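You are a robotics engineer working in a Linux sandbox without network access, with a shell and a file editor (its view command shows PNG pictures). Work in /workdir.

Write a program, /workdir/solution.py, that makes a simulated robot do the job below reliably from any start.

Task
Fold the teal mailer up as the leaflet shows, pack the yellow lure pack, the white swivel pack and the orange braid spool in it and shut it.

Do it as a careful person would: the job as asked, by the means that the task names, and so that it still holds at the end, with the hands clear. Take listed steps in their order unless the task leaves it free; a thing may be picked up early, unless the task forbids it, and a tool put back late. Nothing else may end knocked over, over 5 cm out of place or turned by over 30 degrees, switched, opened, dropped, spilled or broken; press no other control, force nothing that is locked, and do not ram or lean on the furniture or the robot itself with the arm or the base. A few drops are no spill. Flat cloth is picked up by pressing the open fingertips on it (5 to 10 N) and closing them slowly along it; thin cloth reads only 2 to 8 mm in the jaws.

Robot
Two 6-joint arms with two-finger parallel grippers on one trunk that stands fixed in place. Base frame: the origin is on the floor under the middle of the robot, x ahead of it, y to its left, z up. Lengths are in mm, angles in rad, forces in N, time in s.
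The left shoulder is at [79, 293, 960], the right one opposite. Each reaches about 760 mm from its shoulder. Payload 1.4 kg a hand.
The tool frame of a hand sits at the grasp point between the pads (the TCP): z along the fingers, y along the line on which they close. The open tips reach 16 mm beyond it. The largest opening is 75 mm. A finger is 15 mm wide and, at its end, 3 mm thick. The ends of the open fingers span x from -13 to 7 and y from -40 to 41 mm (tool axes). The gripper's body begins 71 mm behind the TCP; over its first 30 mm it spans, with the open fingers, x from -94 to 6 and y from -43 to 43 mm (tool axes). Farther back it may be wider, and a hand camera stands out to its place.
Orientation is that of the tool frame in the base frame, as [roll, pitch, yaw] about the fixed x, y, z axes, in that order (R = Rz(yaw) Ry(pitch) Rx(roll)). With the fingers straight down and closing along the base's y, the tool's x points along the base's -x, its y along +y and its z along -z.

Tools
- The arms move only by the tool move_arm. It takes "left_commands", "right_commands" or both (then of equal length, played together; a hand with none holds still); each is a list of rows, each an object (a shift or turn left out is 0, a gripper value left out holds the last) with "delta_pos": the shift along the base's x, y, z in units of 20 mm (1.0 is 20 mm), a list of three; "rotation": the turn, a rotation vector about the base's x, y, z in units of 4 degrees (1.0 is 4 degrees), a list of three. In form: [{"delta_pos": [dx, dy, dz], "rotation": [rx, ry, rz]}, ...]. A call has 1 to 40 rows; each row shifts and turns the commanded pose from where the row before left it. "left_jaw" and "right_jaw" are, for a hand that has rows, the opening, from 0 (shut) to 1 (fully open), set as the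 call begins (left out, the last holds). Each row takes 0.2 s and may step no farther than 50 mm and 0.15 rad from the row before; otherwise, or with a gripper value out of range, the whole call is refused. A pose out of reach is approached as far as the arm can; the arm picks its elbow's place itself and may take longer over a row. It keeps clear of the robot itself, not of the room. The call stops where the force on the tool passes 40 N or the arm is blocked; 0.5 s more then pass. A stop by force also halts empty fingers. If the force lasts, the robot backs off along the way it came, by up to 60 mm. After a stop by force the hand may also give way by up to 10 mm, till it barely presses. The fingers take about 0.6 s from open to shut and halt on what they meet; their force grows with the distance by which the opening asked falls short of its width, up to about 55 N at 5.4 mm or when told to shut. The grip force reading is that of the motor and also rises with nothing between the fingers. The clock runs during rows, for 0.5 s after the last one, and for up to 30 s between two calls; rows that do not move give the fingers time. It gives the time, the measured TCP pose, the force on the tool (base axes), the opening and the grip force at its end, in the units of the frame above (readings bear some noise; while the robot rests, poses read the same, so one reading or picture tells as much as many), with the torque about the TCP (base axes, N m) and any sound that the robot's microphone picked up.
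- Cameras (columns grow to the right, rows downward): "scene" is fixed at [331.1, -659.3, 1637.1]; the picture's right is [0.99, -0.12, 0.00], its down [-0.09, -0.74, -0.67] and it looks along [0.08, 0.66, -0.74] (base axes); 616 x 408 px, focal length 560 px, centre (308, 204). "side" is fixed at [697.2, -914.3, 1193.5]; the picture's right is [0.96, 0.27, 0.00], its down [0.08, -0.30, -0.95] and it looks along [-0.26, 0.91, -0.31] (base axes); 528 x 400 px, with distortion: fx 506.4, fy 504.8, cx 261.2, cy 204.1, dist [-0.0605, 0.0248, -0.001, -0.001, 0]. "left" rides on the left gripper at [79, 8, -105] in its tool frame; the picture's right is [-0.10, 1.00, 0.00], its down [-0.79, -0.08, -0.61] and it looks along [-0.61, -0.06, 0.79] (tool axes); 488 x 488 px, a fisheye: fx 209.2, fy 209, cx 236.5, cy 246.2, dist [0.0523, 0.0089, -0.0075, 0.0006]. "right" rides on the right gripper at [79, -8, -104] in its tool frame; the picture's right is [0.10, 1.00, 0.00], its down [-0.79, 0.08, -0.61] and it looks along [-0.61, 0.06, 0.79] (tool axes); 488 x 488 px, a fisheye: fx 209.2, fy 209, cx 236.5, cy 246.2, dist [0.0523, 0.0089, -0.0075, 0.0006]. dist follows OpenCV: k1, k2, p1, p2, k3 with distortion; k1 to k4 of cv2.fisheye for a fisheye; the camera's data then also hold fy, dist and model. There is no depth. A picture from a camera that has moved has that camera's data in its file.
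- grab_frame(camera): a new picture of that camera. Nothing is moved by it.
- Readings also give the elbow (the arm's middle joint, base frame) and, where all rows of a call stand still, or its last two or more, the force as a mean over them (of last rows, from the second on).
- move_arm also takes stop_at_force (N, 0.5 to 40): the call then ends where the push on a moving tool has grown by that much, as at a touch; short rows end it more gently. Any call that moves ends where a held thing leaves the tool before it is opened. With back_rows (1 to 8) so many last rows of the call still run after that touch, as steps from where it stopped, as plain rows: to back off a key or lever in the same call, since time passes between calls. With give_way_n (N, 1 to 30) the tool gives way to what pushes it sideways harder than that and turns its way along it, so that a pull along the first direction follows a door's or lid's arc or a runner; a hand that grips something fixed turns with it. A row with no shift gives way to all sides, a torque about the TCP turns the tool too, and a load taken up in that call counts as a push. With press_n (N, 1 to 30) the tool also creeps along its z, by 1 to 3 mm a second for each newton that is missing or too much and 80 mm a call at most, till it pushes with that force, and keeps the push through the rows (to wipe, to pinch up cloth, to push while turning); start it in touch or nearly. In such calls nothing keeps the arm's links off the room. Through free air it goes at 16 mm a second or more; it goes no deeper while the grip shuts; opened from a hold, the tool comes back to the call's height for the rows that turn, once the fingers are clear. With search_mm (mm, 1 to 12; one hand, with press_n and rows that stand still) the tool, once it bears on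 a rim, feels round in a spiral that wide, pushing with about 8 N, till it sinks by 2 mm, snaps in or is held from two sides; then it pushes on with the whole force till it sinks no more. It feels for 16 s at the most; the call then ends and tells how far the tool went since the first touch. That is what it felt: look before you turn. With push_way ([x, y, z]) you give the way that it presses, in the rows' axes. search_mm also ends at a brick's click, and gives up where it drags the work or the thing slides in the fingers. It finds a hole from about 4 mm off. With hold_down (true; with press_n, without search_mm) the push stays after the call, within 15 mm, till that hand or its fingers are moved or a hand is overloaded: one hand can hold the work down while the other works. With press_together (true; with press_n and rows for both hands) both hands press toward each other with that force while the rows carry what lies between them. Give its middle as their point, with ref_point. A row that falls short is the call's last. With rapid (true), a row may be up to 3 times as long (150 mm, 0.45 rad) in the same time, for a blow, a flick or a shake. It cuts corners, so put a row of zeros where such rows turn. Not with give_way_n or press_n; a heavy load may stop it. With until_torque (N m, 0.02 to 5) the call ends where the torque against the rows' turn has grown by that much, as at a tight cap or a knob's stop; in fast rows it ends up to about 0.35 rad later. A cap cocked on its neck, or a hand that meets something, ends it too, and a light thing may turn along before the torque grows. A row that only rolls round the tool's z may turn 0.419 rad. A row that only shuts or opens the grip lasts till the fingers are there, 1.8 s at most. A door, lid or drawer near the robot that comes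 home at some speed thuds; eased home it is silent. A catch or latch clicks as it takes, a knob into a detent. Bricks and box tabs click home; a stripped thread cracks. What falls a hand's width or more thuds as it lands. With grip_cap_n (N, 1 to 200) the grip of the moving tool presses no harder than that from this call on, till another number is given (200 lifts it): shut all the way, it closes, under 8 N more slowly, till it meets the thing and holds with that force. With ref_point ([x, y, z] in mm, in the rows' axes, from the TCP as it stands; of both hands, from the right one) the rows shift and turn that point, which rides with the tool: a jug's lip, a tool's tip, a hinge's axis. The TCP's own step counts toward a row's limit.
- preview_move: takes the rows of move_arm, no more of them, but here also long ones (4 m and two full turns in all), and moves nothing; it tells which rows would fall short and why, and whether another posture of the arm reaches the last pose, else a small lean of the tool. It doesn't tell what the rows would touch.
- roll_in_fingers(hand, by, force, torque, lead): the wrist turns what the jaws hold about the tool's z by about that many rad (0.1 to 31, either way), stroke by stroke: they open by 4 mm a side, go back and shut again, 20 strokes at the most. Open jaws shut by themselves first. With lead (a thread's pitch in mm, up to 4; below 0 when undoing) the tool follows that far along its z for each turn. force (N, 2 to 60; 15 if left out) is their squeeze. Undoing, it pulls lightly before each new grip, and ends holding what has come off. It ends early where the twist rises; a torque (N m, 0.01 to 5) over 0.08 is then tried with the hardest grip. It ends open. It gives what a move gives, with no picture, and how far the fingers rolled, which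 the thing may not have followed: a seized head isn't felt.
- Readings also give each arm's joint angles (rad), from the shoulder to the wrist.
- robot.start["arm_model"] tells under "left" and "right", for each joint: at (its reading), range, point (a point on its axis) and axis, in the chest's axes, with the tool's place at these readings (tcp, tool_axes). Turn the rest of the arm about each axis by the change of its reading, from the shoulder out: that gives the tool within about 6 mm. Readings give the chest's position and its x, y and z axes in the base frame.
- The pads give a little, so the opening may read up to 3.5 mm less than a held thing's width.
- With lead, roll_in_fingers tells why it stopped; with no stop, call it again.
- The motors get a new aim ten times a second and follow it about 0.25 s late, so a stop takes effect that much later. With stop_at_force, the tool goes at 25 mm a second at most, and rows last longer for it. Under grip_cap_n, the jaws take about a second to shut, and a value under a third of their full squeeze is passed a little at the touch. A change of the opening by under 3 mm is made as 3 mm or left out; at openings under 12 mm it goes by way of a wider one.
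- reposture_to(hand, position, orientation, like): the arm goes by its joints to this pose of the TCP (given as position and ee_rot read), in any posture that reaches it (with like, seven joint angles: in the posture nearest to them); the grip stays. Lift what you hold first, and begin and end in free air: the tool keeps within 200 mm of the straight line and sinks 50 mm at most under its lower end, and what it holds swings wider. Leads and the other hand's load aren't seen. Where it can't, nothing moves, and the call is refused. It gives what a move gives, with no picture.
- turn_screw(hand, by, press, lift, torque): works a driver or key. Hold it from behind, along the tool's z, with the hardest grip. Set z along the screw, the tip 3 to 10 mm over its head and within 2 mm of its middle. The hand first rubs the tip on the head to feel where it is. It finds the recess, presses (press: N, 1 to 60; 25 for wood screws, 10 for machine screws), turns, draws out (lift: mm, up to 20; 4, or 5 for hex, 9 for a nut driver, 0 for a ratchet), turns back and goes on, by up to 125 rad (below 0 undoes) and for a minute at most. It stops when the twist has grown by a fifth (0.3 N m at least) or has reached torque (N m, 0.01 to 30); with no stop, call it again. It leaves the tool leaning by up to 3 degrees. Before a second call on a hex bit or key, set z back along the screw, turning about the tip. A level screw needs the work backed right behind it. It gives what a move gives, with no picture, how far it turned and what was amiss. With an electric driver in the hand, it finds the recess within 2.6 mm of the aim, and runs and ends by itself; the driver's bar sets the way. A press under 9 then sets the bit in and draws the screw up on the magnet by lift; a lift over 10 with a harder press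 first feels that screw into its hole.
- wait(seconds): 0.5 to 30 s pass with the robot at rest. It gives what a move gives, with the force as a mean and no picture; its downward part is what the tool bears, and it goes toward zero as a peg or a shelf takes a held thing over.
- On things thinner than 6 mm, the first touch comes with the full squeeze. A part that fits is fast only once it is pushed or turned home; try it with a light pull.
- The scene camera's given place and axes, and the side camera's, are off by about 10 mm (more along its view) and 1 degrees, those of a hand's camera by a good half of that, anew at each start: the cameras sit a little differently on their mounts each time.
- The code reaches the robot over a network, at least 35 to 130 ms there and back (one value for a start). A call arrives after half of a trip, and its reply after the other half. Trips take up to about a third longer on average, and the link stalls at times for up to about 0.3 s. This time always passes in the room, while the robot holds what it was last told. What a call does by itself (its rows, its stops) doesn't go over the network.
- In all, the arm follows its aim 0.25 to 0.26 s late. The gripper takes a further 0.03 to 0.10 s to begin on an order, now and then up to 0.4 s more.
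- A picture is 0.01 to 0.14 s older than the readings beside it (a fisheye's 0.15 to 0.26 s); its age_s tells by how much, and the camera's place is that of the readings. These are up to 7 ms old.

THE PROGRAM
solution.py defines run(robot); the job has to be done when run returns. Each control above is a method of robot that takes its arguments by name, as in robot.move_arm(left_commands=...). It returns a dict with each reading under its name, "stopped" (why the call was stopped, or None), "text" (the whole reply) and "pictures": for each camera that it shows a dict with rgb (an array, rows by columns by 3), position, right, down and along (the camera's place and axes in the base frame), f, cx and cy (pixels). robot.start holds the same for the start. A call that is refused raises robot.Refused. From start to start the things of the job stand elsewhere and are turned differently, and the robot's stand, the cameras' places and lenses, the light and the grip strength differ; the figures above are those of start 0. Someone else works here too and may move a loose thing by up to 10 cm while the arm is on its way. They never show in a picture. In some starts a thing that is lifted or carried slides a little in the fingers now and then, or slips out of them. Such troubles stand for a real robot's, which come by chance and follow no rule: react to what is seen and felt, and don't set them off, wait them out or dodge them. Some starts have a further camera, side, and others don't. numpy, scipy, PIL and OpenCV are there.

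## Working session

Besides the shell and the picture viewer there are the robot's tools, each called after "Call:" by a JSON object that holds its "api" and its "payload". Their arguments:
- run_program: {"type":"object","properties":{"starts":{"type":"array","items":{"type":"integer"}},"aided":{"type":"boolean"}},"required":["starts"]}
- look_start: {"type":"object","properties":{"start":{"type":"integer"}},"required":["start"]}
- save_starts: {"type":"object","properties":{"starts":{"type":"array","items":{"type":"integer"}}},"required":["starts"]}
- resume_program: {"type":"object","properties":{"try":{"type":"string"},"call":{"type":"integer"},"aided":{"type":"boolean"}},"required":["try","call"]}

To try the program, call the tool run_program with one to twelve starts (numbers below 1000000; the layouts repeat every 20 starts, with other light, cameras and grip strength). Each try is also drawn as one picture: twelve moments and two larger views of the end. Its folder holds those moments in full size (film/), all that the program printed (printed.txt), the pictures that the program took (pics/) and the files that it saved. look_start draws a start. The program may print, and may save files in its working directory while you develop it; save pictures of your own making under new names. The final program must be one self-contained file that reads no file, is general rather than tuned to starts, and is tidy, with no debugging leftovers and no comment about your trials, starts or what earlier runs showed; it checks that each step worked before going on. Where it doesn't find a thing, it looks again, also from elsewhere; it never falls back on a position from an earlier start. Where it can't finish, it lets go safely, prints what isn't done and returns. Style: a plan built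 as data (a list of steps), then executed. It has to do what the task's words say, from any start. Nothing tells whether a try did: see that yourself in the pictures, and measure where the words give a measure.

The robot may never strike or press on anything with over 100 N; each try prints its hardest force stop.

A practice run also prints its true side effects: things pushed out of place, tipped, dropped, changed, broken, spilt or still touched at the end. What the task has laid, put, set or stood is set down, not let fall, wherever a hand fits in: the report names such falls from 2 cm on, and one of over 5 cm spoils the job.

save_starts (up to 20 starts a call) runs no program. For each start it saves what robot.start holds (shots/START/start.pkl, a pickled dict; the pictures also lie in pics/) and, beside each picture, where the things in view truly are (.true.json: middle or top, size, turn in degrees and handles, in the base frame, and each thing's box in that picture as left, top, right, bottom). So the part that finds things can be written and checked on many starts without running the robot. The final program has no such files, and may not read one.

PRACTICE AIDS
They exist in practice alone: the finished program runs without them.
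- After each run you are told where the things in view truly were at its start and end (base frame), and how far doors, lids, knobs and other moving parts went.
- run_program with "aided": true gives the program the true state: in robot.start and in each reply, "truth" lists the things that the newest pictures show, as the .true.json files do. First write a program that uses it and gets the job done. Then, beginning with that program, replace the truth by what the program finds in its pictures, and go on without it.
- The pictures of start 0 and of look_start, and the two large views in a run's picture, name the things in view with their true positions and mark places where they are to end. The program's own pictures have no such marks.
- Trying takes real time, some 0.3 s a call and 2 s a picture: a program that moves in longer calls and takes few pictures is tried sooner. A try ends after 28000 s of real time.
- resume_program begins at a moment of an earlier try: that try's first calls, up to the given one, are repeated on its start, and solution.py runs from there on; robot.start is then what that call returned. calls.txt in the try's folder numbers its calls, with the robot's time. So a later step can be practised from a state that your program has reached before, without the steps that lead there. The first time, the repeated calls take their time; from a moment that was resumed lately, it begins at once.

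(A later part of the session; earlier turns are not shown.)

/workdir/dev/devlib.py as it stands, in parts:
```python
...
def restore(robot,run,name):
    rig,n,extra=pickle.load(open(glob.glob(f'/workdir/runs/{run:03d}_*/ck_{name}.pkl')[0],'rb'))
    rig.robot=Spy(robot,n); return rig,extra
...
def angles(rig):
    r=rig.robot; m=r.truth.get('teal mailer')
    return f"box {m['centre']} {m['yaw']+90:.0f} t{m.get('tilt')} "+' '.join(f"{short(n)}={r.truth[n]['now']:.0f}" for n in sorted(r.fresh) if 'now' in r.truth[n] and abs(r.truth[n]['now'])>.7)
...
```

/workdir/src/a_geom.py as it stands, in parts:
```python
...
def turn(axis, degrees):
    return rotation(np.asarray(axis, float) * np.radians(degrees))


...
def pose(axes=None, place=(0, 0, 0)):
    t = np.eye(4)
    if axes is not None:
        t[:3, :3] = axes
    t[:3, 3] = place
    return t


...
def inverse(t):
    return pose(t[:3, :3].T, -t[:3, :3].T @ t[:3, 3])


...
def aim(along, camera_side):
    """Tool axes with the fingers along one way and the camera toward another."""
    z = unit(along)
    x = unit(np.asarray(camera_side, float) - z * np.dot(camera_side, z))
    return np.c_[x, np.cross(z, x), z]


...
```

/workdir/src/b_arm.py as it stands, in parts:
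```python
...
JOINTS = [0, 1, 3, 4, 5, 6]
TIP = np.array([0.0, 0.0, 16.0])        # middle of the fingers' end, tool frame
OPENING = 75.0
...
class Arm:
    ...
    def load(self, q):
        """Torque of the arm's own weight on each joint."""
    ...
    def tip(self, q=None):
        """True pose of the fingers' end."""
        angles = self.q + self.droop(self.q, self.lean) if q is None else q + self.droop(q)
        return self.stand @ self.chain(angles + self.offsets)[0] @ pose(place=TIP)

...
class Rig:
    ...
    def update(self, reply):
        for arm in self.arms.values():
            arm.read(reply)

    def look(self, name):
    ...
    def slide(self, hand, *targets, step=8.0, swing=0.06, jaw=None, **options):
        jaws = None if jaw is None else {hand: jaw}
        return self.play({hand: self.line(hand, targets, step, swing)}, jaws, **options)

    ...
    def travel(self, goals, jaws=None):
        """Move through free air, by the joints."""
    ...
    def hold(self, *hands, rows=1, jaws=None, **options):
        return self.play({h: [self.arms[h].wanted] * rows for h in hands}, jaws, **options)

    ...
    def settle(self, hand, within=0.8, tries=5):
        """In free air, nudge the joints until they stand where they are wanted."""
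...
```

```bash
cd /workdir; cat src/c_blank.py src/d_calib.py dev/devlib.py
```

```text
from b_arm import *
# ---------------------------------------------------------------- the mailer
# Mailer frame: origin in the middle of the floor panel, at the card's mid-plane;
# u toward the lid, v to the left, z up. Outlines are those of the flat blank.

CARD = 2.9
FRONT, SIDE, WALL = 54.0, 93.2, 58.0
EAR, WING, LID = 89.8, 82.0, 104.0


def mirrored(half):
    return half + [(u, -v) for u, v in half[::-1]]


def make_panels():
    """name: (parent, point on the crease, crease axis, outline)"""
    top, lid_end = FRONT + WALL, FRONT + WALL + LID
    panels = {
        "floor": (None, None, None, mirrored([(-FRONT, SIDE), (FRONT, SIDE)])),
        "front": ("floor", (-FRONT, 0), Y, mirrored(
            [(-102, 0.1), (-105, 7.5), (-top, 10.5), (-top, EAR), (-FRONT, EAR)])),
        "back": ("floor", (FRONT, 0), -Y, mirrored([(FRONT, EAR), (top, EAR)])),
        "lid": ("back", (top, 0), -Y, mirrored([(top, WING), (lid_end, WING)])),
        "tuck": ("lid", (lid_end, 0), -Y, mirrored(
            [(lid_end, 77), (252, 77), (263, 72), (267.5, 61)])),
    }
    ear = [(57, EAR), (57.5, 137), (60, 140), (94.5, 140), (108, 116), (109.5, EAR)]
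    sides = {
        "front ear": ("front", EAR, [(-u, v) for u, v in ear]),
        "back ear": ("back", EAR, ear),
        "outer": ("floor", SIDE, [(-55.3, SIDE), (-55.3, 151.3), (55.3, 151.3), (55.3, SIDE)]),
        "rim": ("outer", 151.3, [(-51, 151.3), (-50.8, 158), (50.8, 158), (51, 151.3)]),
        "inner": ("rim", 158, [(-50.8, 158), (-48.7, 214.5), (48.7, 214.5), (50.8, 158)]),
        "wing": ("lid", WING, [(114, WING), (115, 90), (119, 99), (126, 108), (134, 116),
                               (145, 123.5), (158, 130.7), (192, 130.7), (208.7, WING)]),
    }
    for side, sign in (("left", 1), ("right", -1)):
        for name, (parent, v, outline) in sides.items():
            parent = f"{side} {parent}" if parent in sides else parent
            panels[f"{side} {name}"] = (parent, (0, sign * v), sign * X,
                                        [(a, sign * b) for a, b in outline])
    return panels


PANELS = make_panels()
SLOTS = [[(a * 17, b * 84.5), (a * 40, b * 84.5), (a * 40, b * 89.3), (a * 17, b * 89.3)]
         for a in (1, -1) for b in (1, -1)]


def blank_mask(cell, size, yaw=0.0):
    """The flat blank as a square image about its origin."""
    mask = np.zeros((size, size), np.uint8)
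    for *_, outline in PANELS.values():
        corners = np.array(outline) @ turn(Z, yaw)[:2, :2].T / cell + size // 2
        cv2.fillPoly(mask, [np.round(corners * 16).astype(np.int32)], 1, shift=4)
    return mask


def blank_edges():
    """Points along the flat blank's outline and their outward normals."""
    mask = blank_mask(0.5, 1200)
    points, normals = [], []
    for *_, outline in PANELS.values():
        corners = np.array(outline, float)
        for a, b in zip(corners, np.roll(corners, -1, 0)):
            length = np.linalg.norm(b - a)
            along = (b - a) / length
            for p in a + np.arange(3, length - 2, 4)[:, None] * along:
                for n in (along[::-1] * [1, -1], along[::-1] * [-1, 1]):
                    col, row = np.round((p + np.arange(2, 10)[:, None] * n) / 0.5 + 600).astype(int).T
                    on_tab = abs(p[1]) > 210 and 17 < abs(p[0]) < 41
                    if not mask[row, col].any() and not on_tab:
                        points.append([*p, CARD / 2])
                        normals.append([*n, 0])
    return np.array(points), np.array(normals)


BLANK_POINTS, BLANK_NORMALS = blank_edges()
TABLE = 740.0                           # nominal height of the table top
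TABLE_AREA = (100, -350), (800, 600)


def find_blank(view):
    """Rough pose of the flat blank and the share of it that was seen."""
    cell, size = 5.0, 113
    low, high = np.subtract(TABLE_AREA[0], 280), np.add(TABLE_AREA[1], 280)
    teal, seen = view.from_above(view.tealness, low, high, TABLE + CARD, cell)
    votes = np.where(teal > 0.22, 1.0, np.where(teal < -0.12, -1.0, 0.0)).astype(np.float32) * seen
    best = (0.0, None)
    for yaw in range(-180, 180, 4):
        mask = blank_mask(cell, size, yaw)
        kernel = 2.0 * mask - cv2.dilate(mask, np.ones((7, 7), np.uint8))
        scores = cv2.matchTemplate(votes, kernel.astype(np.float32), cv2.TM_CCORR)
        _, score, _, at = cv2.minMaxLoc(scores)
        if score / mask.sum() > best[0]:
            place = low + (np.array(at) + size // 2) * cell
            best = score / mask.sum(), pose(turn(Z, yaw), [*place, TABLE + CARD / 2])
    return best[1], best[0]


def edge_normals(view, camera, points, outward):
    """Pixels of outline points, and the outline's outward direction there."""
    px = view.project(points, camera)
    along = view.project(points + np.cross(Z, outward), camera) - px
    normal = along[:, ::-1] * [1, -1] / (np.linalg.norm(along, axis=1, keepdims=True) + 1e-9)
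    sign = np.sign(((view.project(points + outward, camera) - px) * normal).sum(1))
    return px, normal * sign[:, None]


def fit_blank(view, camera, reaches=(24, 12, 6, 3, 2)):
    """The camera's pose in the flat blank's frame, from the outline; None if it is not found."""
    for reach in reaches:
        px, normal = edge_normals(view, camera, BLANK_POINTS, BLANK_NORMALS)
        shifts = np.arange(-reach, reach + 0.01, 0.25 if reach < 5 else 1.0)
        line = px[:, None] + normal[:, None] * shifts[:, None]
        out = normal[:, None]
        rise = sample(view.teal_level, line - out) - sample(view.teal_level, line + out)
        rise *= (sample(view.tealness, line - 2 * out) > 0.15) & view.inside(line)
        rise *= sample(view.tealness, line + 2.5 * out) < -0.08
        ok = rise.max(1) > 25
        if ok.sum() < 90:
            return None
        peak = np.maximum(rise[ok] - 0.7 * rise[ok].max(1, keepdims=True), 0)
        peak *= np.abs(shifts - shifts[rise[ok].argmax(1)][:, None]) < 2
        found = px[ok] + normal[ok] * ((peak * shifts).sum(1) / peak.sum(1))[:, None]

        def misses(x):
            moved = view.project(BLANK_POINTS[ok], camera @ small_pose(x))
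            return ((moved - found) * normal[ok]).sum(1)

        fit = least_squares(misses, np.zeros(6), loss="cauchy", f_scale=max(0.4, reach / 6),
                            x_scale=[1, 1, 1, 0.01, 0.01, 0.01])
        camera = camera @ small_pose(fit.x)
    good = np.abs(fit.fun) < 0.8
    return camera if good.sum() > 90 and good.mean() > 0.75 else None


def finger_tips(views):
    """Pixels of the two open fingertips, from pictures with changing backgrounds."""
    stack = np.array([v.rgb for v in views], np.float32)
    colour = stack.max(-1) - stack.min(-1)
    ground = np.sort(colour + 0.5 * stack.mean(-1), axis=0)[len(views) // 2:].mean(0)
    tips = []
    for guess in views[0].project(apply(views[0].hands[views[0].name][0], TIP_MARKS)):
        x0, y0 = np.round(guess).astype(int) - [22, 22]
        patch = cv2.resize(ground[y0:y0 + 56, x0:x0 + 45], None, fx=4, fy=4, interpolation=cv2.INTER_CUBIC)
        dark = patch < (np.percentile(patch, 3) + np.percentile(patch, 60)) / 2
        count, labels, stats, _ = cv2.connectedComponentsWithStats(dark.astype(np.uint8))
        rows, cols = np.nonzero(labels == 1 + stats[1:, cv2.CC_STAT_AREA].argmax())
        end = rows < rows.min() + 12
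        tips.append((np.array([cols[end].mean(), rows[end].mean()]) - 1.5) / 4 + [x0, y0])
    return np.array(tips)


TIP_MARKS = np.array([[6.5, -38.5, -4.3], [6.5, 38.5, -4.3]])
from c_blank import *
# ---------------------------------------------------------------- calibration

PARK = {"left": pose(aim(-Z, -X), (290, 430, 930)), "right": pose(aim(-Z, -X), (290, -330, 930))}
OVERVIEWS = [pose(aim(-Z, -X), p) for p in ((390, 150, 900), (350, 0, 900), (350, 300, 900))]
SURVEY_PICTURES = 16
# How far joint zeros, the camera's mount and the arm's stand are apt to be off.
ARM_SPREAD = np.array([0.01] * 3 + [0.03, 0.03, 0.08] + [7] * 3 + [0.008] * 3 + [4] * 3 + [0.01] * 3)
POSE_NOISE = np.array([0.5] * 3 + [0.0018] * 3)
HAND_CORNERS = np.array([[0, 40, 0], [0, -40, 0], [-110, 60, -80], [-110, -60, -80], [95, 0, -120]])


def survey_postures(arm, blank, view):
    """Postures over the blank that see it well and together pin down every unknown."""
    low, high = np.array([[-50, -130, 80, -50, -45, -100], [130, 150, 130, 15, 45, 100]], float)
    if arm.name == "right":
        low[1], high[1] = -200, 40
    found = []
    for *shift, outward, sideways, roll in low + (high - low) * qmc.Halton(6, scramble=False).random(300):
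        place = blank[:3, 3] + shift
        dx, dy = place[:2] - arm.points[0, :2]
        target = pose(turn(Z, np.degrees(np.arctan2(dy, dx))) @ turn(Y, outward) @ turn(X, sideways)
                      @ turn(Z, roll) @ aim(-Z, -X), place)
        px = view.project(apply(blank, BLANK_POINTS), arm.camera(target))
        corners = apply(target, HAND_CORNERS)
        if ((view.inside(px) & (px[:, 1] < 270)).mean() < 0.6 or corners[:, 2].min() < TABLE + 55
                or corners[:, 0].min() < 210 or corners[:, 0].max() > 610):
            continue
        q = arm.solve(target, arm.seed(target), 0.15)
        if q is not None and q[2] < 2.2:
            tip, jac = arm.jacobian(q)
            rigid = np.block([[np.eye(3), -skew(tip[:3, 3] - arm.points[0])], [np.zeros((3, 3)), np.eye(3)]])
            rows = np.hstack([jac, np.kron(np.eye(2), tip[:3, :3]), rigid]) * ARM_SPREAD / POSE_NOISE[:, None]
            found.append((q, rows.T @ rows))
    known, chosen = np.eye(len(ARM_SPREAD)), []
    for _ in range(min(SURVEY_PICTURES, len(found))):
        q, gain = found.pop(int(np.argmax([np.linalg.slogdet(known + g)[1] for _, g in found])))
        known += gain
        chosen.append(q)
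    tour = [arm.wanted]
    while chosen:
        tour.append(chosen.pop(int(np.argmin([np.linalg.norm(q - tour[-1]) for q in chosen]))))
    return tour[1:]


def survey(rig, hand, blank):
    """Pictures of the flat blank from postures that exercise every joint."""
    arm, views = rig.arms[hand], []
    for q in survey_postures(arm, blank, rig.look(hand)):
        path = rig.swing(hand, q)
        if min(apply(arm.tip(w), HAND_CORNERS)[:, 2].min() for w in path) > TABLE + 45:
            if rig.play({hand: path + [q] * 2}, {hand: OPENING}):
                views.append(rig.look(hand))
    rig.travel({hand: PARK[hand]})
    return views


def sight_blank(view):
    rough, share = find_blank(view)
    return fit_blank(view, inverse(rough) @ view.pose) if share > 0.3 else None


def solve_calibration(rig, views, blank):
    """Learn the arms' unknowns; returns the blank's pose and each picture's miss in mm."""
    sights = {h: [(v, sight_blank(v)) for v in views[h]] for h in HANDS}
    sights = {h: [(v.joints, camera) for v, camera in s if camera is not None] for h, s in sights.items()}
    if min(len(s) for s in sights.values()) < 8:
        return blank, None
    tips = {h: finger_tips(views[h]) for h in HANDS}

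    def pose_misses(hand, x, frame):
        arm = rig.arms[hand]
        arm.offsets, arm.mount = x[:6], small_pose(x[6:12])
        arm.stand = pose(place=x[12:15]) @ about(arm.points[0], rotation(x[15:]))
        back = inverse(arm.camera(np.eye(4)))
        return np.array([gap(arm.stand @ arm.chain(q + arm.offsets)[0] @ pose(place=TIP), frame @ camera @ back)
                         for q, camera in sights[hand]])

    def unpack(x):
        frame = pose(place=[x[36], x[37], 0]) @ blank @ pose(turn(Z, x[38]))
        return frame, {h: pose_misses(h, x[18 * i:18 * i + 18], frame) for i, h in enumerate(HANDS)}

    def misses(scaled):
        found = unpack(scaled * spread)[1]
        parts = [scaled]
        for h, arm in rig.arms.items():
            parts.append((found[h] / POSE_NOISE * weights[h][:, None]).ravel())
            parts.append((views[h][0].project(TIP_MARKS, arm.camera(np.eye(4))) - tips[h]).ravel() / 0.3)
        return np.concatenate(parts)

    spread = np.r_[ARM_SPREAD, ARM_SPREAD, 50, 50, 10]
    scaled = np.zeros(len(spread))
    weights = {h: np.ones(len(sights[h])) for h in HANDS}
    for _ in range(6):
        now = misses(scaled)
        slopes = np.array([(misses(scaled + 1e-4 * e) - now) / 1e-4 for e in np.eye(len(scaled))])
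        scaled = scaled - np.linalg.lstsq(slopes.T, now, rcond=None)[0]
        frame, found = unpack(scaled * spread)
        weights = {h: 1 / np.sqrt(1 + ((f / POSE_NOISE) ** 2).mean(1) / 6) for h, f in found.items()}
    return frame, {h: np.linalg.norm(f[:, :3], axis=1) for h, f in found.items()}


def calibrate(rig):
    """Find the blank and use it as a target to learn how arms and cameras truly stand."""
    rig.travel({"right": PARK["right"]}, {"right": OPENING})
    for overview in OVERVIEWS * 2:
        rig.travel({"left": overview}, {"left": OPENING})
        blank, share = find_blank(rig.look("left"))
        if share < 0.5:
            continue
        views = {h: survey(rig, h, blank) for h in HANDS}
        blank, errors = solve_calibration(rig, views, blank)
        print(blank[:3, 3].round(1), round(yaw_of(blank), 2), errors and {h: (len(e), e.mean().round(2), e.max().round(2)) for h, e in errors.items()})
        rig.survey_views = views
        if errors and all(np.sort(e)[-2] < 2.0 for e in errors.values()):
            for name in rig.fixed:
                view = rig.look(name)
                camera = sight_blank(view)
                if camera is not None:
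                    rig.fixed[name] = blank @ camera @ inverse(view.given)
            return blank
    raise Trouble("the flat mailer was not found")
import sys, pickle, os, glob
sys.path.insert(0,'/workdir/src')
from d_calib import *
np.set_printoptions(precision=1,suppress=True,linewidth=200)
class Spy:
    "counts calls, keeps the last truth"
    def __init__(s,robot,n=0): s._r=robot; s.n=n; s.start=robot.start; s.Refused=robot.Refused; s.truth={}; s.fresh=[]; s._t(robot.start)
    def _t(s,r):
        s.fresh=[t['name'].replace('teal mailer ','') for t in r.get('truth',[])]
        for t in r.get('truth',[]): s.truth[t['name'].replace('teal mailer ','')]=t
    def __getattr__(s,k):
        if k.startswith('_'): raise AttributeError(k)
        def f(**kw):
            s.n+=1; r=getattr(s._r,k)(**kw); s._t(r); s.last=r; return r
        return f
def save(rig,name,**extra):
    rob=rig.robot; rig.robot=None; sv=rig.__dict__.pop('survey_views',None)
    pickle.dump((rig,rob.n,extra),open(f'ck_{name}.pkl','wb')); rig.robot=rob
    print('CHECKPOINT',name,'call',rob.n)
def restore(robot,run,name):
    rig,n,extra=pickle.load(open(glob.glob(f'/workdir/runs/{run:03d}_*/ck_{name}.pkl')[0],'rb'))
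    rig.robot=Spy(robot,n); return rig,extra
SHORT={'front wall':'F','back wall':'B','lid':'lid','tuck flap':'tuck'}
def short(n): return SHORT.get(n) or ''.join(w[0] for w in n.split()).upper()
def angles(rig):
    r=rig.robot; m=r.truth.get('teal mailer')
    return f"box {m['centre']} {m['yaw']+90:.0f} t{m.get('tilt')} "+' '.join(f"{short(n)}={r.truth[n]['now']:.0f}" for n in sorted(r.fresh) if 'now' in r.truth[n] and abs(r.truth[n]['now'])>.7)
def keep(view,name):
    pickle.dump({k:v for k,v in view.__dict__.items() if k not in('tealness','teal_level')},open(name+'.view','wb'))
def loadview(path):
    d=pickle.load(open(path,'rb')); v=View.__new__(View); v.__dict__.update(d)
    red,green,blue=cv2.split(v.rgb.astype(np.float32)); v.tealness=(green+blue-2*red)/(red+green+blue+30); v.teal_level=green+blue-red
    return v
```

View /workdir/start0/pics/000_scene.png

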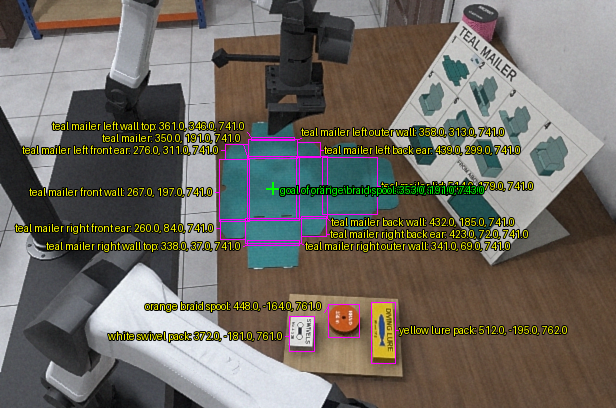

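```bash
cd /workdir; ls tmp | head -50; ls runs/009_start8; cat dev/mont.py; cat shots/8/pics/*scene*.true.json | head -c 3000; ls shots/8/pics
```

```text
a.png
an.py
an2.py
an3.py
an4.py
an5.py
b.png
cal.pkl
cal2.pkl
geo.py
r.py
r2.py
sc0.png
sc1.png
sc2.png
sc3.png
sc4.png
t1.py
t2.py
t3.py
t4.py
t5.py
t6.py
t7.py
tips.py
calls.txt
film
film.png
pics
printed.txt
solution.py
import sys
from PIL import Image, ImageDraw
def mont(files,out,cols=3,scale=1.0,crop=None):
    ims=[]
    for f in files:
        im=Image.open(f).convert('RGB')
        if crop: im=im.crop(crop)
        if scale!=1: im=im.resize((int(im.width*scale),int(im.height*scale)),Image.LANCZOS)
        d=ImageDraw.Draw(im); d.rectangle((0,0,130,11),fill=(0,0,0)); d.text((1,0),f.split('/')[-1][:-4],fill=(255,255,0))
        ims.append(im)
    w=max(i.width for i in ims);h=max(i.height for i in ims)
    rows=(len(ims)+cols-1)//cols
    W=Image.new('RGB',(w*min(cols,len(ims)),h*rows))
    for k,im in enumerate(ims): W.paste(im,((k%cols)*w,(k//cols)*h))
    W.save(out)
if __name__=='__main__':
    import argparse
    a=argparse.ArgumentParser(); a.add_argument('f',nargs='+'); a.add_argument('-o',default='/workdir/tmp/a.png'); a.add_argument('-c',type=int,default=3); a.add_argument('-s',type=float,default=1); a.add_argument('-k',default=None)
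    a=a.parse_args(); mont(a.f,a.o,a.c,a.s,tuple(map(int,a.k.split(','))) if a.k else None)
{"time_s": 0.0, "things": [{"name": "teal mailer", "centre": [347.0, 160.0, 741.0], "size": [186.0, 108.0, 3.0], "yaw": -90.0, "tilt": 0, "foot_top_z": [740.0, 743.0], "box": [304, 227, 430, 327]}, {"name": "yellow lure pack", "centre": [494.0, -191.0, 762.0], "size": [105.0, 36.0, 20.0], "yaw": -89.0, "tilt": 0, "foot_top_z": [752.0, 772.0], "box": [410, 124, 427, 153]}, {"name": "teal mailer inside", "top": [351.0, 160.0, 743.0], "size": [142.0, 81.0], "yaw": -90.0}, {"name": "white swivel pack", "centre": [354.0, -203.0, 761.0], "size": [56.0, 40.0, 18.0], "yaw": -89.0, "tilt": 0, "foot_top_z": [752.0, 770.0], "box": [460, 149, 493, 176]}, {"name": "orange braid spool", "centre": [426.0, -172.0, 761.0], "size": [54.0, 54.0, 18.0], "yaw": -89.0, "tilt": 0, "foot_top_z": [752.0, 770.0], "box": [423, 145, 451, 167]}, {"name": "teal mailer right inner wall", "centre": [348.0, -27.0, 741.0], "handles": [[348.0, -48.0, 741.0]], "moves": "turns", "axis": [-1.0, 0.0, 0.0], "pivot": [348.0, 2.0, 741.0], "now": 0.0, "shut_open": [90.0, 0.0], "box": [398, 196, 463, 236]}, {"name": "teal mailer front wall", "centre": [264.0, 160.0, 741.0], "moves": "turns", "axis": [0.0, 1.0, 0.0], "pivot": [293.0, 160.0, 741.0], "now": 0.0, "shut_open": [90.0, 0.0], "box": [362, 257, 461, 348]}, {"name": "teal mailer right wall top", "centre": [348.0, 5.0, 741.0], "moves": "turns", "axis": [-1.0, 0.0, 0.0], "pivot": [348.0, 9.0, 741.0], "now": 0.0, "shut_open": [90.0, 0.0], "box": [396, 210, 448, 237]}, {"name": "order board", "centre": [426.0, -192.0, 746.0], "size": [150.0, 200.0, 12.0], "yaw": -89.0, "tilt": 0, "foot_top_z": [740.0, 752.0], "box": [379, 135, 503, 196]}, {"name": "teal mailer right front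 ear", "centre": [266.0, 46.0, 741.0], "handles": [[270.0, 28.0, 741.0]], "moves": "turns", "axis": [-1.0, 0.0, 0.0], "pivot": [264.0, 70.0, 741.0], "now": -0.0, "shut_open": [90.0, 0.0], "box": [431, 243, 466, 274]}, {"name": "teal mailer right outer wall", "centre": [348.0, 37.0, 741.0], "moves": "turns", "axis": [-1.0, 0.0, 0.0], "pivot": [348.0, 67.0, 741.0], "now": -0.0, "shut_open": [90.0, 0.0], "box": [376, 210, 449, 257]}, {"name": "teal mailer back wall", "centre": [430.0, 160.0, 741.0], "moves": "turns", "axis": [0.0, -1.0, 0.0], "pivot": [401.0, 160.0, 741.0], "now": -0.0, "shut_open": [90.0, 0.0], "box": [278, 213, 374, 287]}, {"name": "teal mailer left front ear", "centre": [265.0, 273.0, 741.0], "handles": [[269.0, 291.0, 741.0]], "moves": "turns", "axis": [1.0, 0.0, 0.0], "pivot": [263.0, 249.0, 741.0], "now": -0.0, "shut_open": [90.0, 0.0], "box": [344, 326, 395, 364]}, {"name": "teal mailer left outer wall", "centre": [347.0, 282.0, 741.0], "moves": "turns", "axis": [1.0, 0.0, 0.0], "pivot": [347.0, 253.0, 741.0], "now": -0.0, "shut_open": [90.0, 0.0], "box": [277, 288, 361, 353]}, {"name": "teal mailer right back ear", "centre": [429.0, 47.0, 741.0], "handles": [[425.0, 28.0, 741.0]], "moves": "turns", "axis": [-1.0, 0.0, 0.0], "pivot": [431.0, 70.0, 7000_left.json
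000_left.png
000_left.true.json
000_right.json
000_right.png
000_right.true.json
000_scene.json
000_scene.png
000_scene.true.json
000_side.json
000_side.png
000_side.true.json
```

```bash
cd /workdir; python3 - <<'E'
import json,glob
names=set()
for s in range(20):
    d={}
    for f in glob.glob(f'shots/{s}/pics/*.true.json'):
        for t in json.load(open(f))['things']: d[t['name']]=t
    names|=set(d)
    m=d['teal mailer']; o=d.get('order board')
    print(s,m['centre'][:2],m['yaw']+90,o and (o['centre'][:2],o['yaw']+90),[(n,d[n]['centre'],d[n]['yaw']) for n in d if 'mailer' not in n and 'pack' not in n and 'spool' not in n and 'board' not in n])
print(names)
E
cat > solution.py <<'E'
import sys; sys.path.insert(0,'/workdir/dev')
from devlib import *
def run(robot):
    rig,ex=restore(robot,7,'cal'); B=ex['B']; B=B@pose(place=[0,0,-1.5])
    def T(p,along,cam): return B@pose(aim(along,cam),p)
    L=rig.arms['left']; Rr=rig.arms['right']
    al=[0,.6,-1]
    rig.travel({'right':T([0,0,60],al,-Y)},{'right':0})
    rig.slide('right',T([0,0,10],al,-Y)); rig.settle('right'); rig.slide('right',T([0,0,-3],al,-Y),T([45,0,-3],al,-Y),T([45,0,30],al,-Y))
    rig.look('right'); m=rig.robot.truth['teal mailer']; print(m)
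    B=pose(turn(Z,m['yaw']+90),[*m['centre'][:2],740])
    rig.slide('right',T([35,-75,30],al,-Y),T([35,-75,10],al,-Y)); rig.settle('right'); rig.slide('right',T([35,-75,-6],al,-Y)); print('hold',Rr.force)
    v=60
    rig.travel({'left':T([-124,v,60],-Z,Y)},{'left':0}); rig.slide('left',T([-124,v,8],-Z,Y)); rig.settle('left'); rig.look('left')
    rig.slide('left',T([-124,v,-2],-Z,Y),T([-102,v,-2],-Z,Y),step=4)
    def arc(a,r,off=0):
        a=np.radians(a); return T([-54-r*np.cos(a)+off,v,1.5+r*np.sin(a)],-Z,Y)
    for a in (5,10,20,30,45):
        rig.slide('left',arc(a,55,8),step=4); print(a,(inverse(B)@L.tip())[:3,3],L.force,angles(rig))
    last=45
    for goal in (60,90,110,130,150):
        rig.slide('left',*[arc(a,45,-4) for a in range(last,goal+1,5)],step=4); print('at',goal,(inverse(B)@L.tip())[:3,3],L.force,angles(rig))
        rig.look('scene'); rig.look('left')
        last=max(10,goal-80)
        rig.slide('left',*[arc(a,48,-10) for a in range(goal,last-1,-10)],step=8); print('  off',angles(rig))
        rig.update(rig.robot.wait(seconds=5)); print('  5s',angles(rig))
    rig.update(rig.robot.wait(seconds=30)); print('  30s',angles(rig))
    rig.update(rig.robot.wait(seconds=30)); print('  60s',angles(rig))
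E
```

```text
0 [350.0, 191.0] -4.0 None []
1 [378.0, 196.0] 25.0 ([400.0, -185.0], 22.0) []
2 [328.0, 175.0] 7.0 ([418.0, -188.0], -12.0) []
3 [395.0, 191.0] -17.0 ([392.0, -190.0], 1.0) []
4 [342.0, 175.0] -4.0 ([401.0, -193.0], 13.0) []
5 [382.0, 134.0] 13.0 None []
6 [366.0, 112.0] 6.0 ([420.0, -184.0], 10.0) []
7 [384.0, 162.0] 11.0 ([431.0, -192.0], -12.0) []
8 [347.0, 160.0] 0.0 ([426.0, -192.0], 1.0) []
9 [339.0, 125.0] -3.0 ([410.0, -183.0], -11.0) []
10 [323.0, 122.0] -15.0 None []
11 [358.0, 124.0] 25.0 ([393.0, -183.0], -7.0) []
12 [377.0, 129.0] -20.0 None []
13 [367.0, 193.0] -22.0 ([422.0, -186.0], 5.0) []
14 [366.0, 185.0] 2.0 ([411.0, -178.0], 0.0) []
15 [356.0, 147.0] -37.0 ([435.0, -182.0], -1.0) []
16 [415.0, 196.0] 12.0 None []
17 [400.0, 106.0] -38.0 ([412.0, -195.0], 2.0) []
18 [381.0, 178.0] -7.0 None []
19 [370.0, 129.0] -10.0 None []
{'teal mailer front wall', 'teal mailer left back ear', 'yellow lure pack', 'teal mailer right lid wing', 'teal mailer tuck flap', 'teal mailer left front ear', 'orange braid spool', 'teal mailer', 'teal mailer back wall', 'white swivel pack', 'order board', 'teal mailer left outer wall', 'teal mailer left inner wall', 'teal mailer left wall top', 'teal mailer right wall top', 'teal mailer inside', 'teal mailer right inner wall', 'teal mailer right back ear', 'teal mailer right front ear', 'teal mailer lid', 'teal mailer right outer wall'}
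```

Call:
{"api": "resume_program", "payload": {"try": "007_start8", "call": 71, "aided": true}}

```text
start 8: the program ran to its end; ended at 286 s after 57 calls; force stops 0; side effects: order is still touched; picture: runs/010_start8/film.png
truly, at the start (base frame, mm): teal mailer middle [347.0, 160.0, 741.0], turned -90.0 degrees; yellow lure pack middle [494.0, -191.0, 762.0], turned -89.0 degrees; teal mailer inside top [351.0, 160.0, 743.0], turned -90.0 degrees; white swivel pack middle [354.0, -203.0, 761.0], turned -89.0 degrees; orange braid spool middle [426.0, -172.0, 761.0], turned -89.0 degrees; teal mailer right inner wall middle [348.0, -27.0, 741.0], turned to 0.0 degrees (shut 90.0, open 0.0); teal mailer front wall middle [264.0, 160.0, 741.0], turned to 0.0 degrees (shut 90.0, open 0.0); teal mailer right wall top middle [348.0, 5.0, 741.0], turned to 0.0 degrees (shut 90.0, open 0.0); order board middle [426.0, -192.0, 746.0], turned -89.0 degrees; teal mailer right front ear middle [266.0, 46.0, 741.0], turned to -0.0 degrees (shut 90.0, open 0.0); teal mailer right outer wall middle [348.0, 37.0, 741.0], turned to -0.0 degrees (shut 90.0, open 0.0); teal mailer back wall middle [430.0, 160.0, 741.0], turned to -0.0 degrees (shut 90.0, open 0.0); teal mailer left front ear middle [265.0, 273.0, 741.0], turned to -0.0 degrees (shut 90.0, open 0.0); teal mailer left outer wall middle [347.0, 282.0, 741.0], turned to -0.0 degrees (shut 90.0, open 0.0); teal mailer right back ear middle [429.0, 47.0, 741.0], turned to 0.0 degrees (shut 90.0, open 0.0); teal mailer left wall top middle [346.0, 315.0, 741.0], turned to 0.0 degrees (shut 90.0, open 0.0)
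truly, at the end (base frame, mm): teal mailer middle [365.0, 169.0, 741.0], turned -91.0 degrees; yellow lure pack middle [494.0, -191.0, 762.0], turned -89.0 degrees; teal mailer inside top [369.0, 169.0, 743.0], turned -91.0 degrees; white swivel pack middle [354.0, -203.0, 761.0], turned -89.0 degrees; orange braid spool middle [426.0, -172.0, 761.0], turned -89.0 degrees; teal mailer right outer wall middle [363.0, 47.0, 742.0], turned to 0.0 degrees (shut 90.0, open 0.0); teal mailer right back ear middle [445.0, 54.0, 742.0], turned to 0.1 degrees (shut 90.0, open 0.0); teal mailer left front ear middle [286.0, 284.0, 742.0], turned to -0.0 degrees (shut 90.0, open 0.0); teal mailer right wall top middle [363.0, 15.0, 742.0], turned to -0.0 degrees (shut 90.0, open 0.0); teal mailer front wall middle [283.0, 171.0, 742.0], turned to 0.1 degrees (shut 90.0, open 0.0); teal mailer back wall middle [449.0, 168.0, 741.0], turned to 0.0 degrees (shut 90.0, open 0.0); teal mailer right inner wall middle [362.0, -17.0, 742.0], turned to -0.0 degrees (shut 90.0, open 0.0); teal mailer right front ear middle [282.0, 57.0, 742.0], turned to -0.0 degrees (shut 90.0, open 0.0); teal mailer left outer wall middle [367.0, 292.0, 742.0], turned to -0.0 degrees (shut 90.0, open 0.0); teal mailer right lid wing middle [529.0, 64.0, 741.0], turned to 0.0 degrees (shut 90.0, open 0.0); teal mailer left wall top middle [368.0, 324.0, 742.0], turned to -0.0 degrees (shut 90.0, open 0.0)
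truly, parts that move: teal mailer right inner wall turns from 90 (shut) to 0 (open) degrees: 0 at the start, 0 to 0 on the way, -0 at the end; teal mailer front wall turns from 90 (shut) to 0 (open) degrees: 0 at the start, 0 to 0.1 on the way, 0.1 at the end; teal mailer right wall top turns from 90 (shut) to 0 (open) degrees: 0 at the start, 0 to 0 on the way, -0 at the end; teal mailer right front ear turns from 90 (shut) to 0 (open) degrees: -0 at the start, -0 to -0 on the way, -0 at the end; teal mailer right outer wall turns from 90 (shut) to 0 (open) degrees: -0 at the start, -0 to 0.1 on the way, 0 at the end; teal mailer back wall turns from 90 (shut) to 0 (open) degrees: -0 at the start, -0 to 0.1 on the way, 0 at the end; teal mailer left front ear turns from 90 (shut) to 0 (open) degrees: -0 at the start, -0 to -0 on the way, -0 at the end; teal mailer left outer wall turns from 90 (shut) to 0 (open) degrees: -0 at the start, -0 to 0.1 on the way, -0 at the end
{'name': 'teal mailer', 'centre': [362.0, 166.0, 742.0], 'size': [186.0, 108.0, 3.0], 'yaw': -90.0, 'tilt': 0, 'foot_top_z': [740.0, 743.0]}
hold [-1.  -2.   5.2]
5 [-103.5   60.5    6.3] [ 0.1 -1.3 -2.1] box [364.0, 167.0, 741.0] -1 t0 
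10 [-101.6   59.9    9.9] [-0.5  0.6 -2.5] box [364.0, 167.0, 741.0] -1 t0 
20 [-100.1   60.3   18.8] [-0.3 -0.1 -1.2] box [364.0, 167.0, 741.0] -1 t0 
30 [-95.7  59.6  28. ] [-0.3 -0.7 -0.7] box [364.0, 167.0, 741.0] -1 t0 
45 [-86.2  60.   39.2] [ 0.3  0.  -1.4] box [364.0, 167.0, 741.0] -1 t0 
at 60 [-80.9  59.4  40.8] [-1.7 -0.6  0.4] box [364.0, 167.0, 741.0] -1 t0 
  off box [364.0, 168.0, 741.0] -1 t0 
  5s box [364.0, 168.0, 741.0] -1 t0 
at 90 [-59.8  59.9  45.8] [-2.8  1.1  0.2] box [364.0, 168.0, 741.0] -1 t0 
  off box [365.0, 168.0, 741.0] -1 t0 
  5s box [365.0, 168.0, 741.0] -1 t0 
at 110 [-45.9  60.6  43.7] [-1.4 -0.1  0.7] box [365.0, 168.0, 741.0] -1 t0 
  off box [365.0, 168.0, 741.0] -1 t0 
  5s box [365.0, 168.0, 741.0] -1 t0 
at 130 [-30.7  61.2  36. ] [-2.  0.  1.] box [365.0, 168.0, 741.0] -1 t0 
  off box [365.0, 168.0, 741.0] -1 t0 
  5s box [365.0, 168.0, 741.0] -1 t0 
at 150 [-21.2  61.2  24.8] [-2.3  1.3 -0.4] box [365.0, 168.0, 741.0] -1 t0 
  off box [365.0, 169.0, 741.0] -1 t0 
  5s box [365.0, 169.0, 741.0] -1 t0 
  30s box [365.0, 169.0, 741.0] -1 t0 
  60s box [365.0, 169.0, 741.0] -1 t0
```

```bash
cd /workdir; ls runs/010_start8/pics | head -30; cat runs/010_start8/calls.txt | sed -n 70,100p | cut -c1-200
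```

```text
090_side.json
090_side.png
100_right.json
100_right.png
118_left.json
118_left.png
127_scene.json
127_scene.png
128_left.json
128_left.png
133_scene.json
133_scene.png
134_left.json
134_left.png
139_scene.json
139_scene.png
140_left.json
140_left.png
145_scene.json
145_scene.png
146_left.json
146_left.png
151_scene.json
151_scene.png
152_left.json
152_left.png
70 115.7 s grab_frame
71 115.9 s grab_frame
72 119.8 s move_arm
73 121.8 s move_arm
74 122.6 s move_arm
75 123.4 s move_arm
76 124.2 s move_arm
77 125.0 s move_arm
78 125.8 s move_arm
79 129.0 s move_arm
80 129.1 s grab_frame
81 132.1 s move_arm
82 132.9 s move_arm
83 133.7 s move_arm
84 134.5 s move_arm
85 135.3 s move_arm
86 136.1 s move_arm
87 137.1 s move_arm
88 140.5 s move_arm
89 142.5 s move_arm
90 143.4 s move_arm
91 144.2 s move_arm
92 145.2 s move_arm
93 145.9 s move_arm
94 146.8 s move_arm
95 146.8 s grab_frame
96 149.3 s move_arm
97 150.5 s move_arm
98 151.5 s move_arm
99 152.7 s move_arm
100 153.9 s move_arm
```

View /workdir/runs/010_start8/film.png

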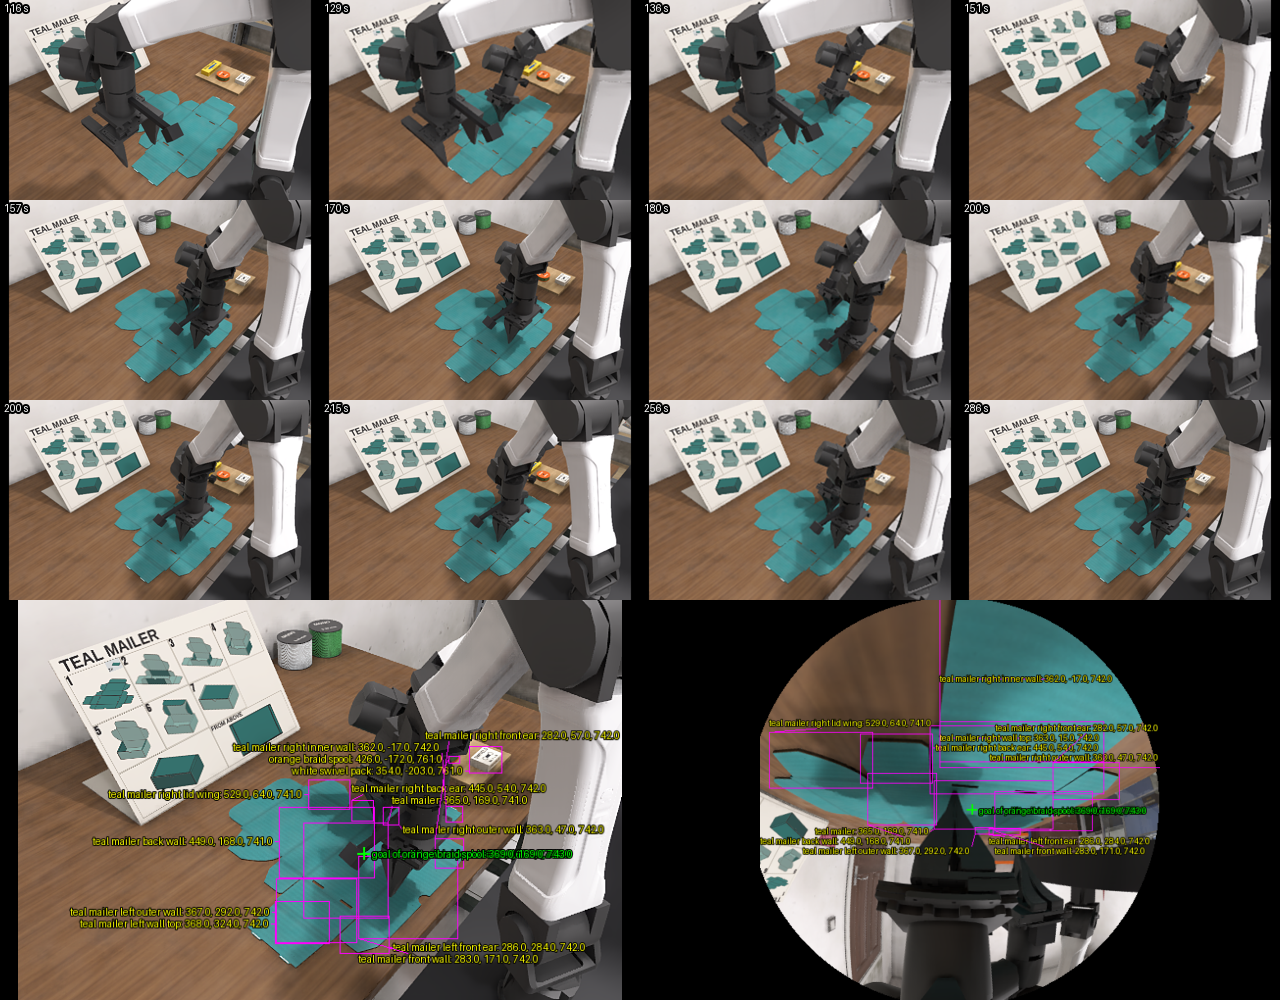

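```bash
cd /workdir; cat runs/008_start8/solution.py; cat runs/008_start8/printed.txt | head -60; python3 dev/mont.py runs/010_start8/pics/118_left.png runs/010_start8/pics/100_right.png -c 2 -s 1.3
```

```text
import sys; sys.path.insert(0,'/workdir/dev')
from devlib import *
def run(robot):
    rig,ex=restore(robot,7,'cal'); B=ex['B']; B=B@pose(place=[0,0,-1.5])
    def T(p,along,cam): return B@pose(aim(along,cam),p)
    L=rig.arms['left']; Rr=rig.arms['right']
    rig.travel({'right':T([0,-30,60],[0,.45,-1],-Y)},{'right':0})
    rig.slide('right',T([0,-30,10],[0,.45,-1],-Y)); rig.settle('right'); rig.slide('right',T([0,-30,-6],[0,.45,-1],-Y)); print('hold',Rr.force)
    for tilt in (0,25,45):
        al=[0,-np.sin(np.radians(tilt)),-np.cos(np.radians(tilt))]
        rig.travel({'left':T([0,226,50],al,-X)},{'left':0}); rig.slide('left',T([0,226,8],al,-X)); rig.settle('left'); rig.look('left')
        for v,z in ((226,-2),(218,-2),(212,-2),(206,-2),(200,-2),(200,4),(200,12),(198,20),(196,30)):
            rig.slide('left',T([0,v,z],al,-X),step=4)
            print(tilt,v,z,(inverse(B)@L.tip())[:3,3],L.force,angles(rig))
        rig.look('left'); rig.look('scene')
        rig.slide('left',T([0,235,40],al,-X)); print(angles(rig))
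hold [-0.9 -1.7  6.9]
0 226 -2 [ -1.1 226.3  -1.3] [-0.1  0.2  1.6] box [347.0, 160.0, 741.0] 0 t0 
0 218 -2 [ -0.8 223.9  -1.3] [1.1 1.2 0.1] box [347.0, 160.0, 741.0] 0 t0 
0 212 -2 [ -0.2 218.5  -1.3] [2.4 2.  0.6] box [347.0, 160.0, 741.0] 0 t0 
0 206 -2 [  0.5 215.4  -1.1] [1.  3.  0.5] box [347.0, 160.0, 741.0] 0 t0 
0 200 -2 [  1.  214.9  -1. ] [ 0.5  3.7 -1.2] box [347.0, 160.0, 741.0] 0 t0 
0 200 4 [ -0.5 214.4   3.2] [-0.7  4.2 -1.8] box [347.0, 160.0, 741.0] 0 t0 LIW=1 LOW=1 LWT=1
0 200 12 [  0.2 213.6  11.8] [ 0.4  3.7 -0.8] box [347.0, 160.0, 741.0] 0 t0 LIW=3 LOW=3 LWT=3
0 198 20 [ -0.4 212.1  19.4] [-0.5  3.6 -1.3] box [347.0, 160.0, 741.0] 0 t0 LIW=4 LOW=5 LWT=5
0 196 30 [  0.1 209.9  29.5] [-0.5  3.4 -1.2] box [347.0, 160.0, 741.0] 0 t0 LIW=6 LOW=8 LWT=7
box [347.0, 160.0, 741.0] 0 t0 
25 226 -2 [ -2.8 224.4  -0.6] [-0.1  0.2  4.5] box [347.0, 160.0, 741.0] 0 t0 
25 218 -2 [ -1.2 221.5  -0.7] [ 1.7  1.6 -0.3] box [347.0, 160.0, 741.0] 0 t0 
25 212 -2 [ -0.6 215.4  -1. ] [0.9 3.7 0.8] box [347.0, 160.0, 741.0] 0 t0 
25 206 -2 [  0.4 214.8  -0.7] [0.3 5.  0.9] box [347.0, 160.0, 741.0] 0 t0 
25 200 -2 [ -0.5 214.5  -0.8] [0.8 6.1 1.8] box [347.0, 160.0, 741.0] 0 t0 
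25 200 4 [  0.6 214.7   0.5] [-0.7  4.4 -0.8] box [347.0, 160.0, 741.0] 0 t0 
25 200 12 [ -0.8 200.5  10.5] [-1.7  0.1 -1. ] box [347.0, 160.0, 741.0] 0 t0 LOW=1
25 198 20 [ -0.9 198.7  19.5] [ 0.8  0.  -1.3] box [347.0, 160.0, 741.0] 0 t0 LOW=1
25 196 30 [ -1.9 196.7  28.9] [-1.1  1.  -0.3] box [347.0, 160.0, 741.0] 0 t0 LOW=1
box [347.0, 160.0, 741.0] 0 t0 LOW=1
45 226 -2 [ -0.7 226.4   0.3] [-1.5 -0.9  1.3] box [347.0, 160.0, 741.0] 0 t0 LOW=1
45 218 -2 [ -2.7 218.4  -0.1] [ 1.3  1.9 -0.9] box [347.0, 160.0, 741.0] 0 t0 LOW=1
45 212 -2 [ -2. 215.  -0.] [ 1.2  3.3 -1.1] box [347.0, 160.0, 741.0] 0 t0 LOW=1
45 206 -2 [ -2.  214.5  -0.1] [-0.4  7.1  0.3] box [347.0, 160.0, 741.0] 0 t0 
45 200 -2 [ -1.8 213.9   0.2] [0.7 7.7 1.4] box [347.0, 160.0, 741.0] 0 t0 
45 200 4 [ -1.4 213.8   0.6] [ 0.6  5.7 -1.1] box [347.0, 160.0, 741.0] 0 t0 LOW=1
45 200 12 [ -1.9 199.7  11. ] [ 1.8  1.  -2. ] box [348.0, 160.0, 741.0] 0 t0 
45 198 20 [ -1.4 198.6  20. ] [ 2.   1.5 -2.4] box [348.0, 160.0, 741.0] 0 t0 
45 196 30 [ -1.8 196.   29.7] [ 0.6  2.2 -1.3] box [348.0, 160.0, 741.0] 0 t0 
box [348.0, 160.0, 741.0] 0 t0 
```

View /workdir/tmp/a.png

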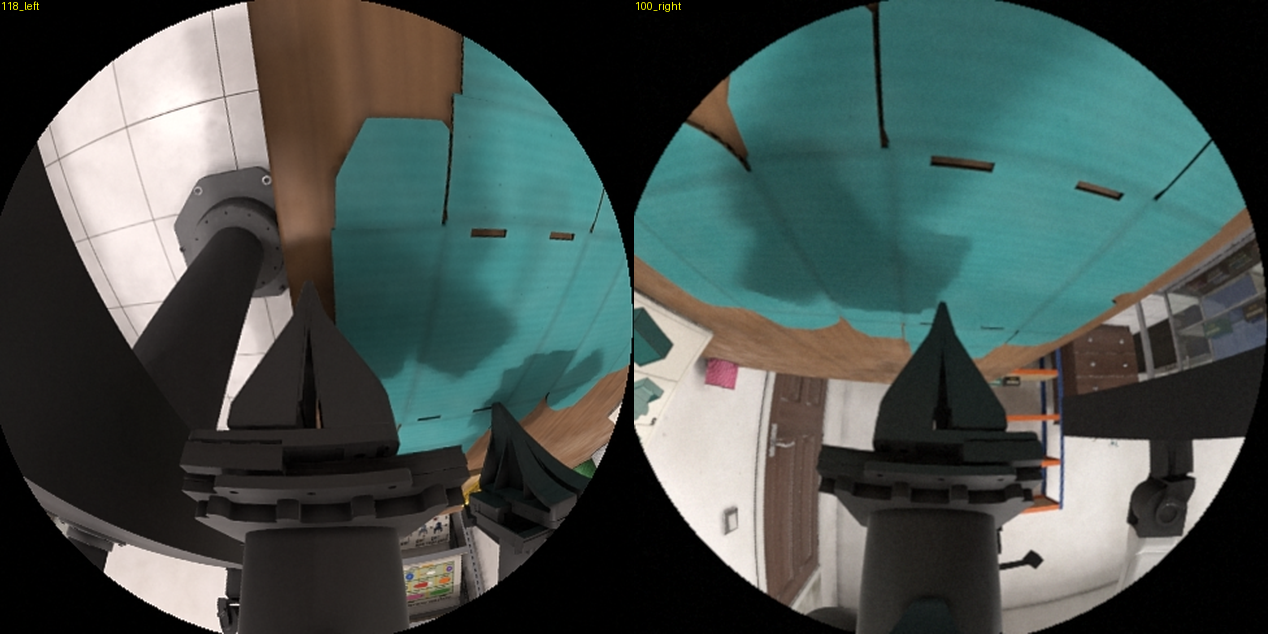

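```bash
cd /workdir; sed -i 's/^TIP = np.array(\[0.0, 0.0, 16.0\])/TIP = np.array([0.0, 0.0, 15.3])/' src/b_arm.py; sed -i 's/TIP_MARKS = np.array(\[\[6.5, -38.5, -4.3\], \[6.5, 38.5, -4.3\]\])/TIP_MARKS = np.array([[6.5, -38.5, -3.6], [6.5, 38.5, -3.6]])/' src/c_blank.py; grep -n "^TIP" src/*.py
cat > solution.py <<'E'
import sys; sys.path.insert(0,'/workdir/dev')
from devlib import *
def run(robot):
    rig,ex=restore(robot,7,'cal'); B=ex['B']; B=B@pose(place=[0,0,-1.5])
    def T(p,along,cam): return B@pose(aim(along,cam),p)
    L=rig.arms['left']; Rr=rig.arms['right']
    def pr(*a): print(*a,(inverse(B)@L.tip())[:3,3],L.force,angles(rig))
    al=[0,.6,-1]
    rig.travel({'right':T([0,0,60],al,-Y)},{'right':0})
    rig.slide('right',T([0,0,10],al,-Y)); rig.settle('right'); rig.slide('right',T([0,0,-6],al,-Y)); rig.push['right']=np.array([6,0,-4.]); rig.slide('right',T([35,0,2],al,-Y)); rig.push['right']=np.zeros(3); rig.slide('right',T([35,0,30],al,-Y))
    rig.look('right'); m=rig.robot.truth['teal mailer']; print(m['centre'],m['yaw'])
    B=pose(turn(Z,m['yaw']+90),[*m['centre'][:2],740])
    rig.slide('right',T([35,-75,30],al,-Y),T([35,-75,10],al,-Y)); rig.settle('right'); rig.push['right']=np.array([0,0,-7.]); rig.slide('right',T([35,-75,2],al,-Y)); print('hold',Rr.force)
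    v=60
    rig.travel({'left':T([-122,v,60],-Z,Y)},{'left':0}); rig.slide('left',T([-122,v,8],-Z,Y)); rig.settle('left'); rig.look('left'); pr('above')
    rig.slide('left',T([-122,v,-2],-Z,Y),step=4); pr('down')
    for u in (-118,-114.5):
        rig.push['left']=np.array([2,0,-1.]); rig.slide('left',T([u,v,-1],-Z,Y),step=4); pr(u)
    rig.push['left']=np.array([4,0,-1.]); rig.hold('left'); pr('push')
    rig.push['left']=np.array([4,0,0.])
    def arc(a,r,off=0):
        a=np.radians(a); return T([-54-r*np.cos(a)+off,v,1.5+r*np.sin(a)],-Z,Y)
    for a in (0,5,10,20,30,45):
        rig.slide('left',arc(a,58,-2.5),step=4); pr(a)
    if rig.robot.truth['front wall']['now']<10: return
    rig.push['left']=np.array([0,0,0.])
    last=45
    for goal in (60,90,110,130,150):
        rig.slide('left',*[arc(a,45,-4) for a in range(last,goal+1,5)],step=4); pr('at',goal)
        rig.look('left')
        last=max(10,goal-80)
        rig.slide('left',*[arc(a,48,-10) for a in range(goal,last-1,-10)],step=8); print('  off',angles(rig))
        rig.update(rig.robot.wait(seconds=5)); print('  5s',angles(rig))
    rig.update(rig.robot.wait(seconds=30)); print('  30s',angles(rig))
    rig.update(rig.robot.wait(seconds=30)); print('  60s',angles(rig))
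E
```

```text
src/b_arm.py:5:TIP = np.array([0.0, 0.0, 15.3])        # middle of the fingers' end, tool frame
src/c_blank.py:155:TIP_MARKS = np.array([[6.5, -38.5, -3.6], [6.5, 38.5, -3.6]])
```

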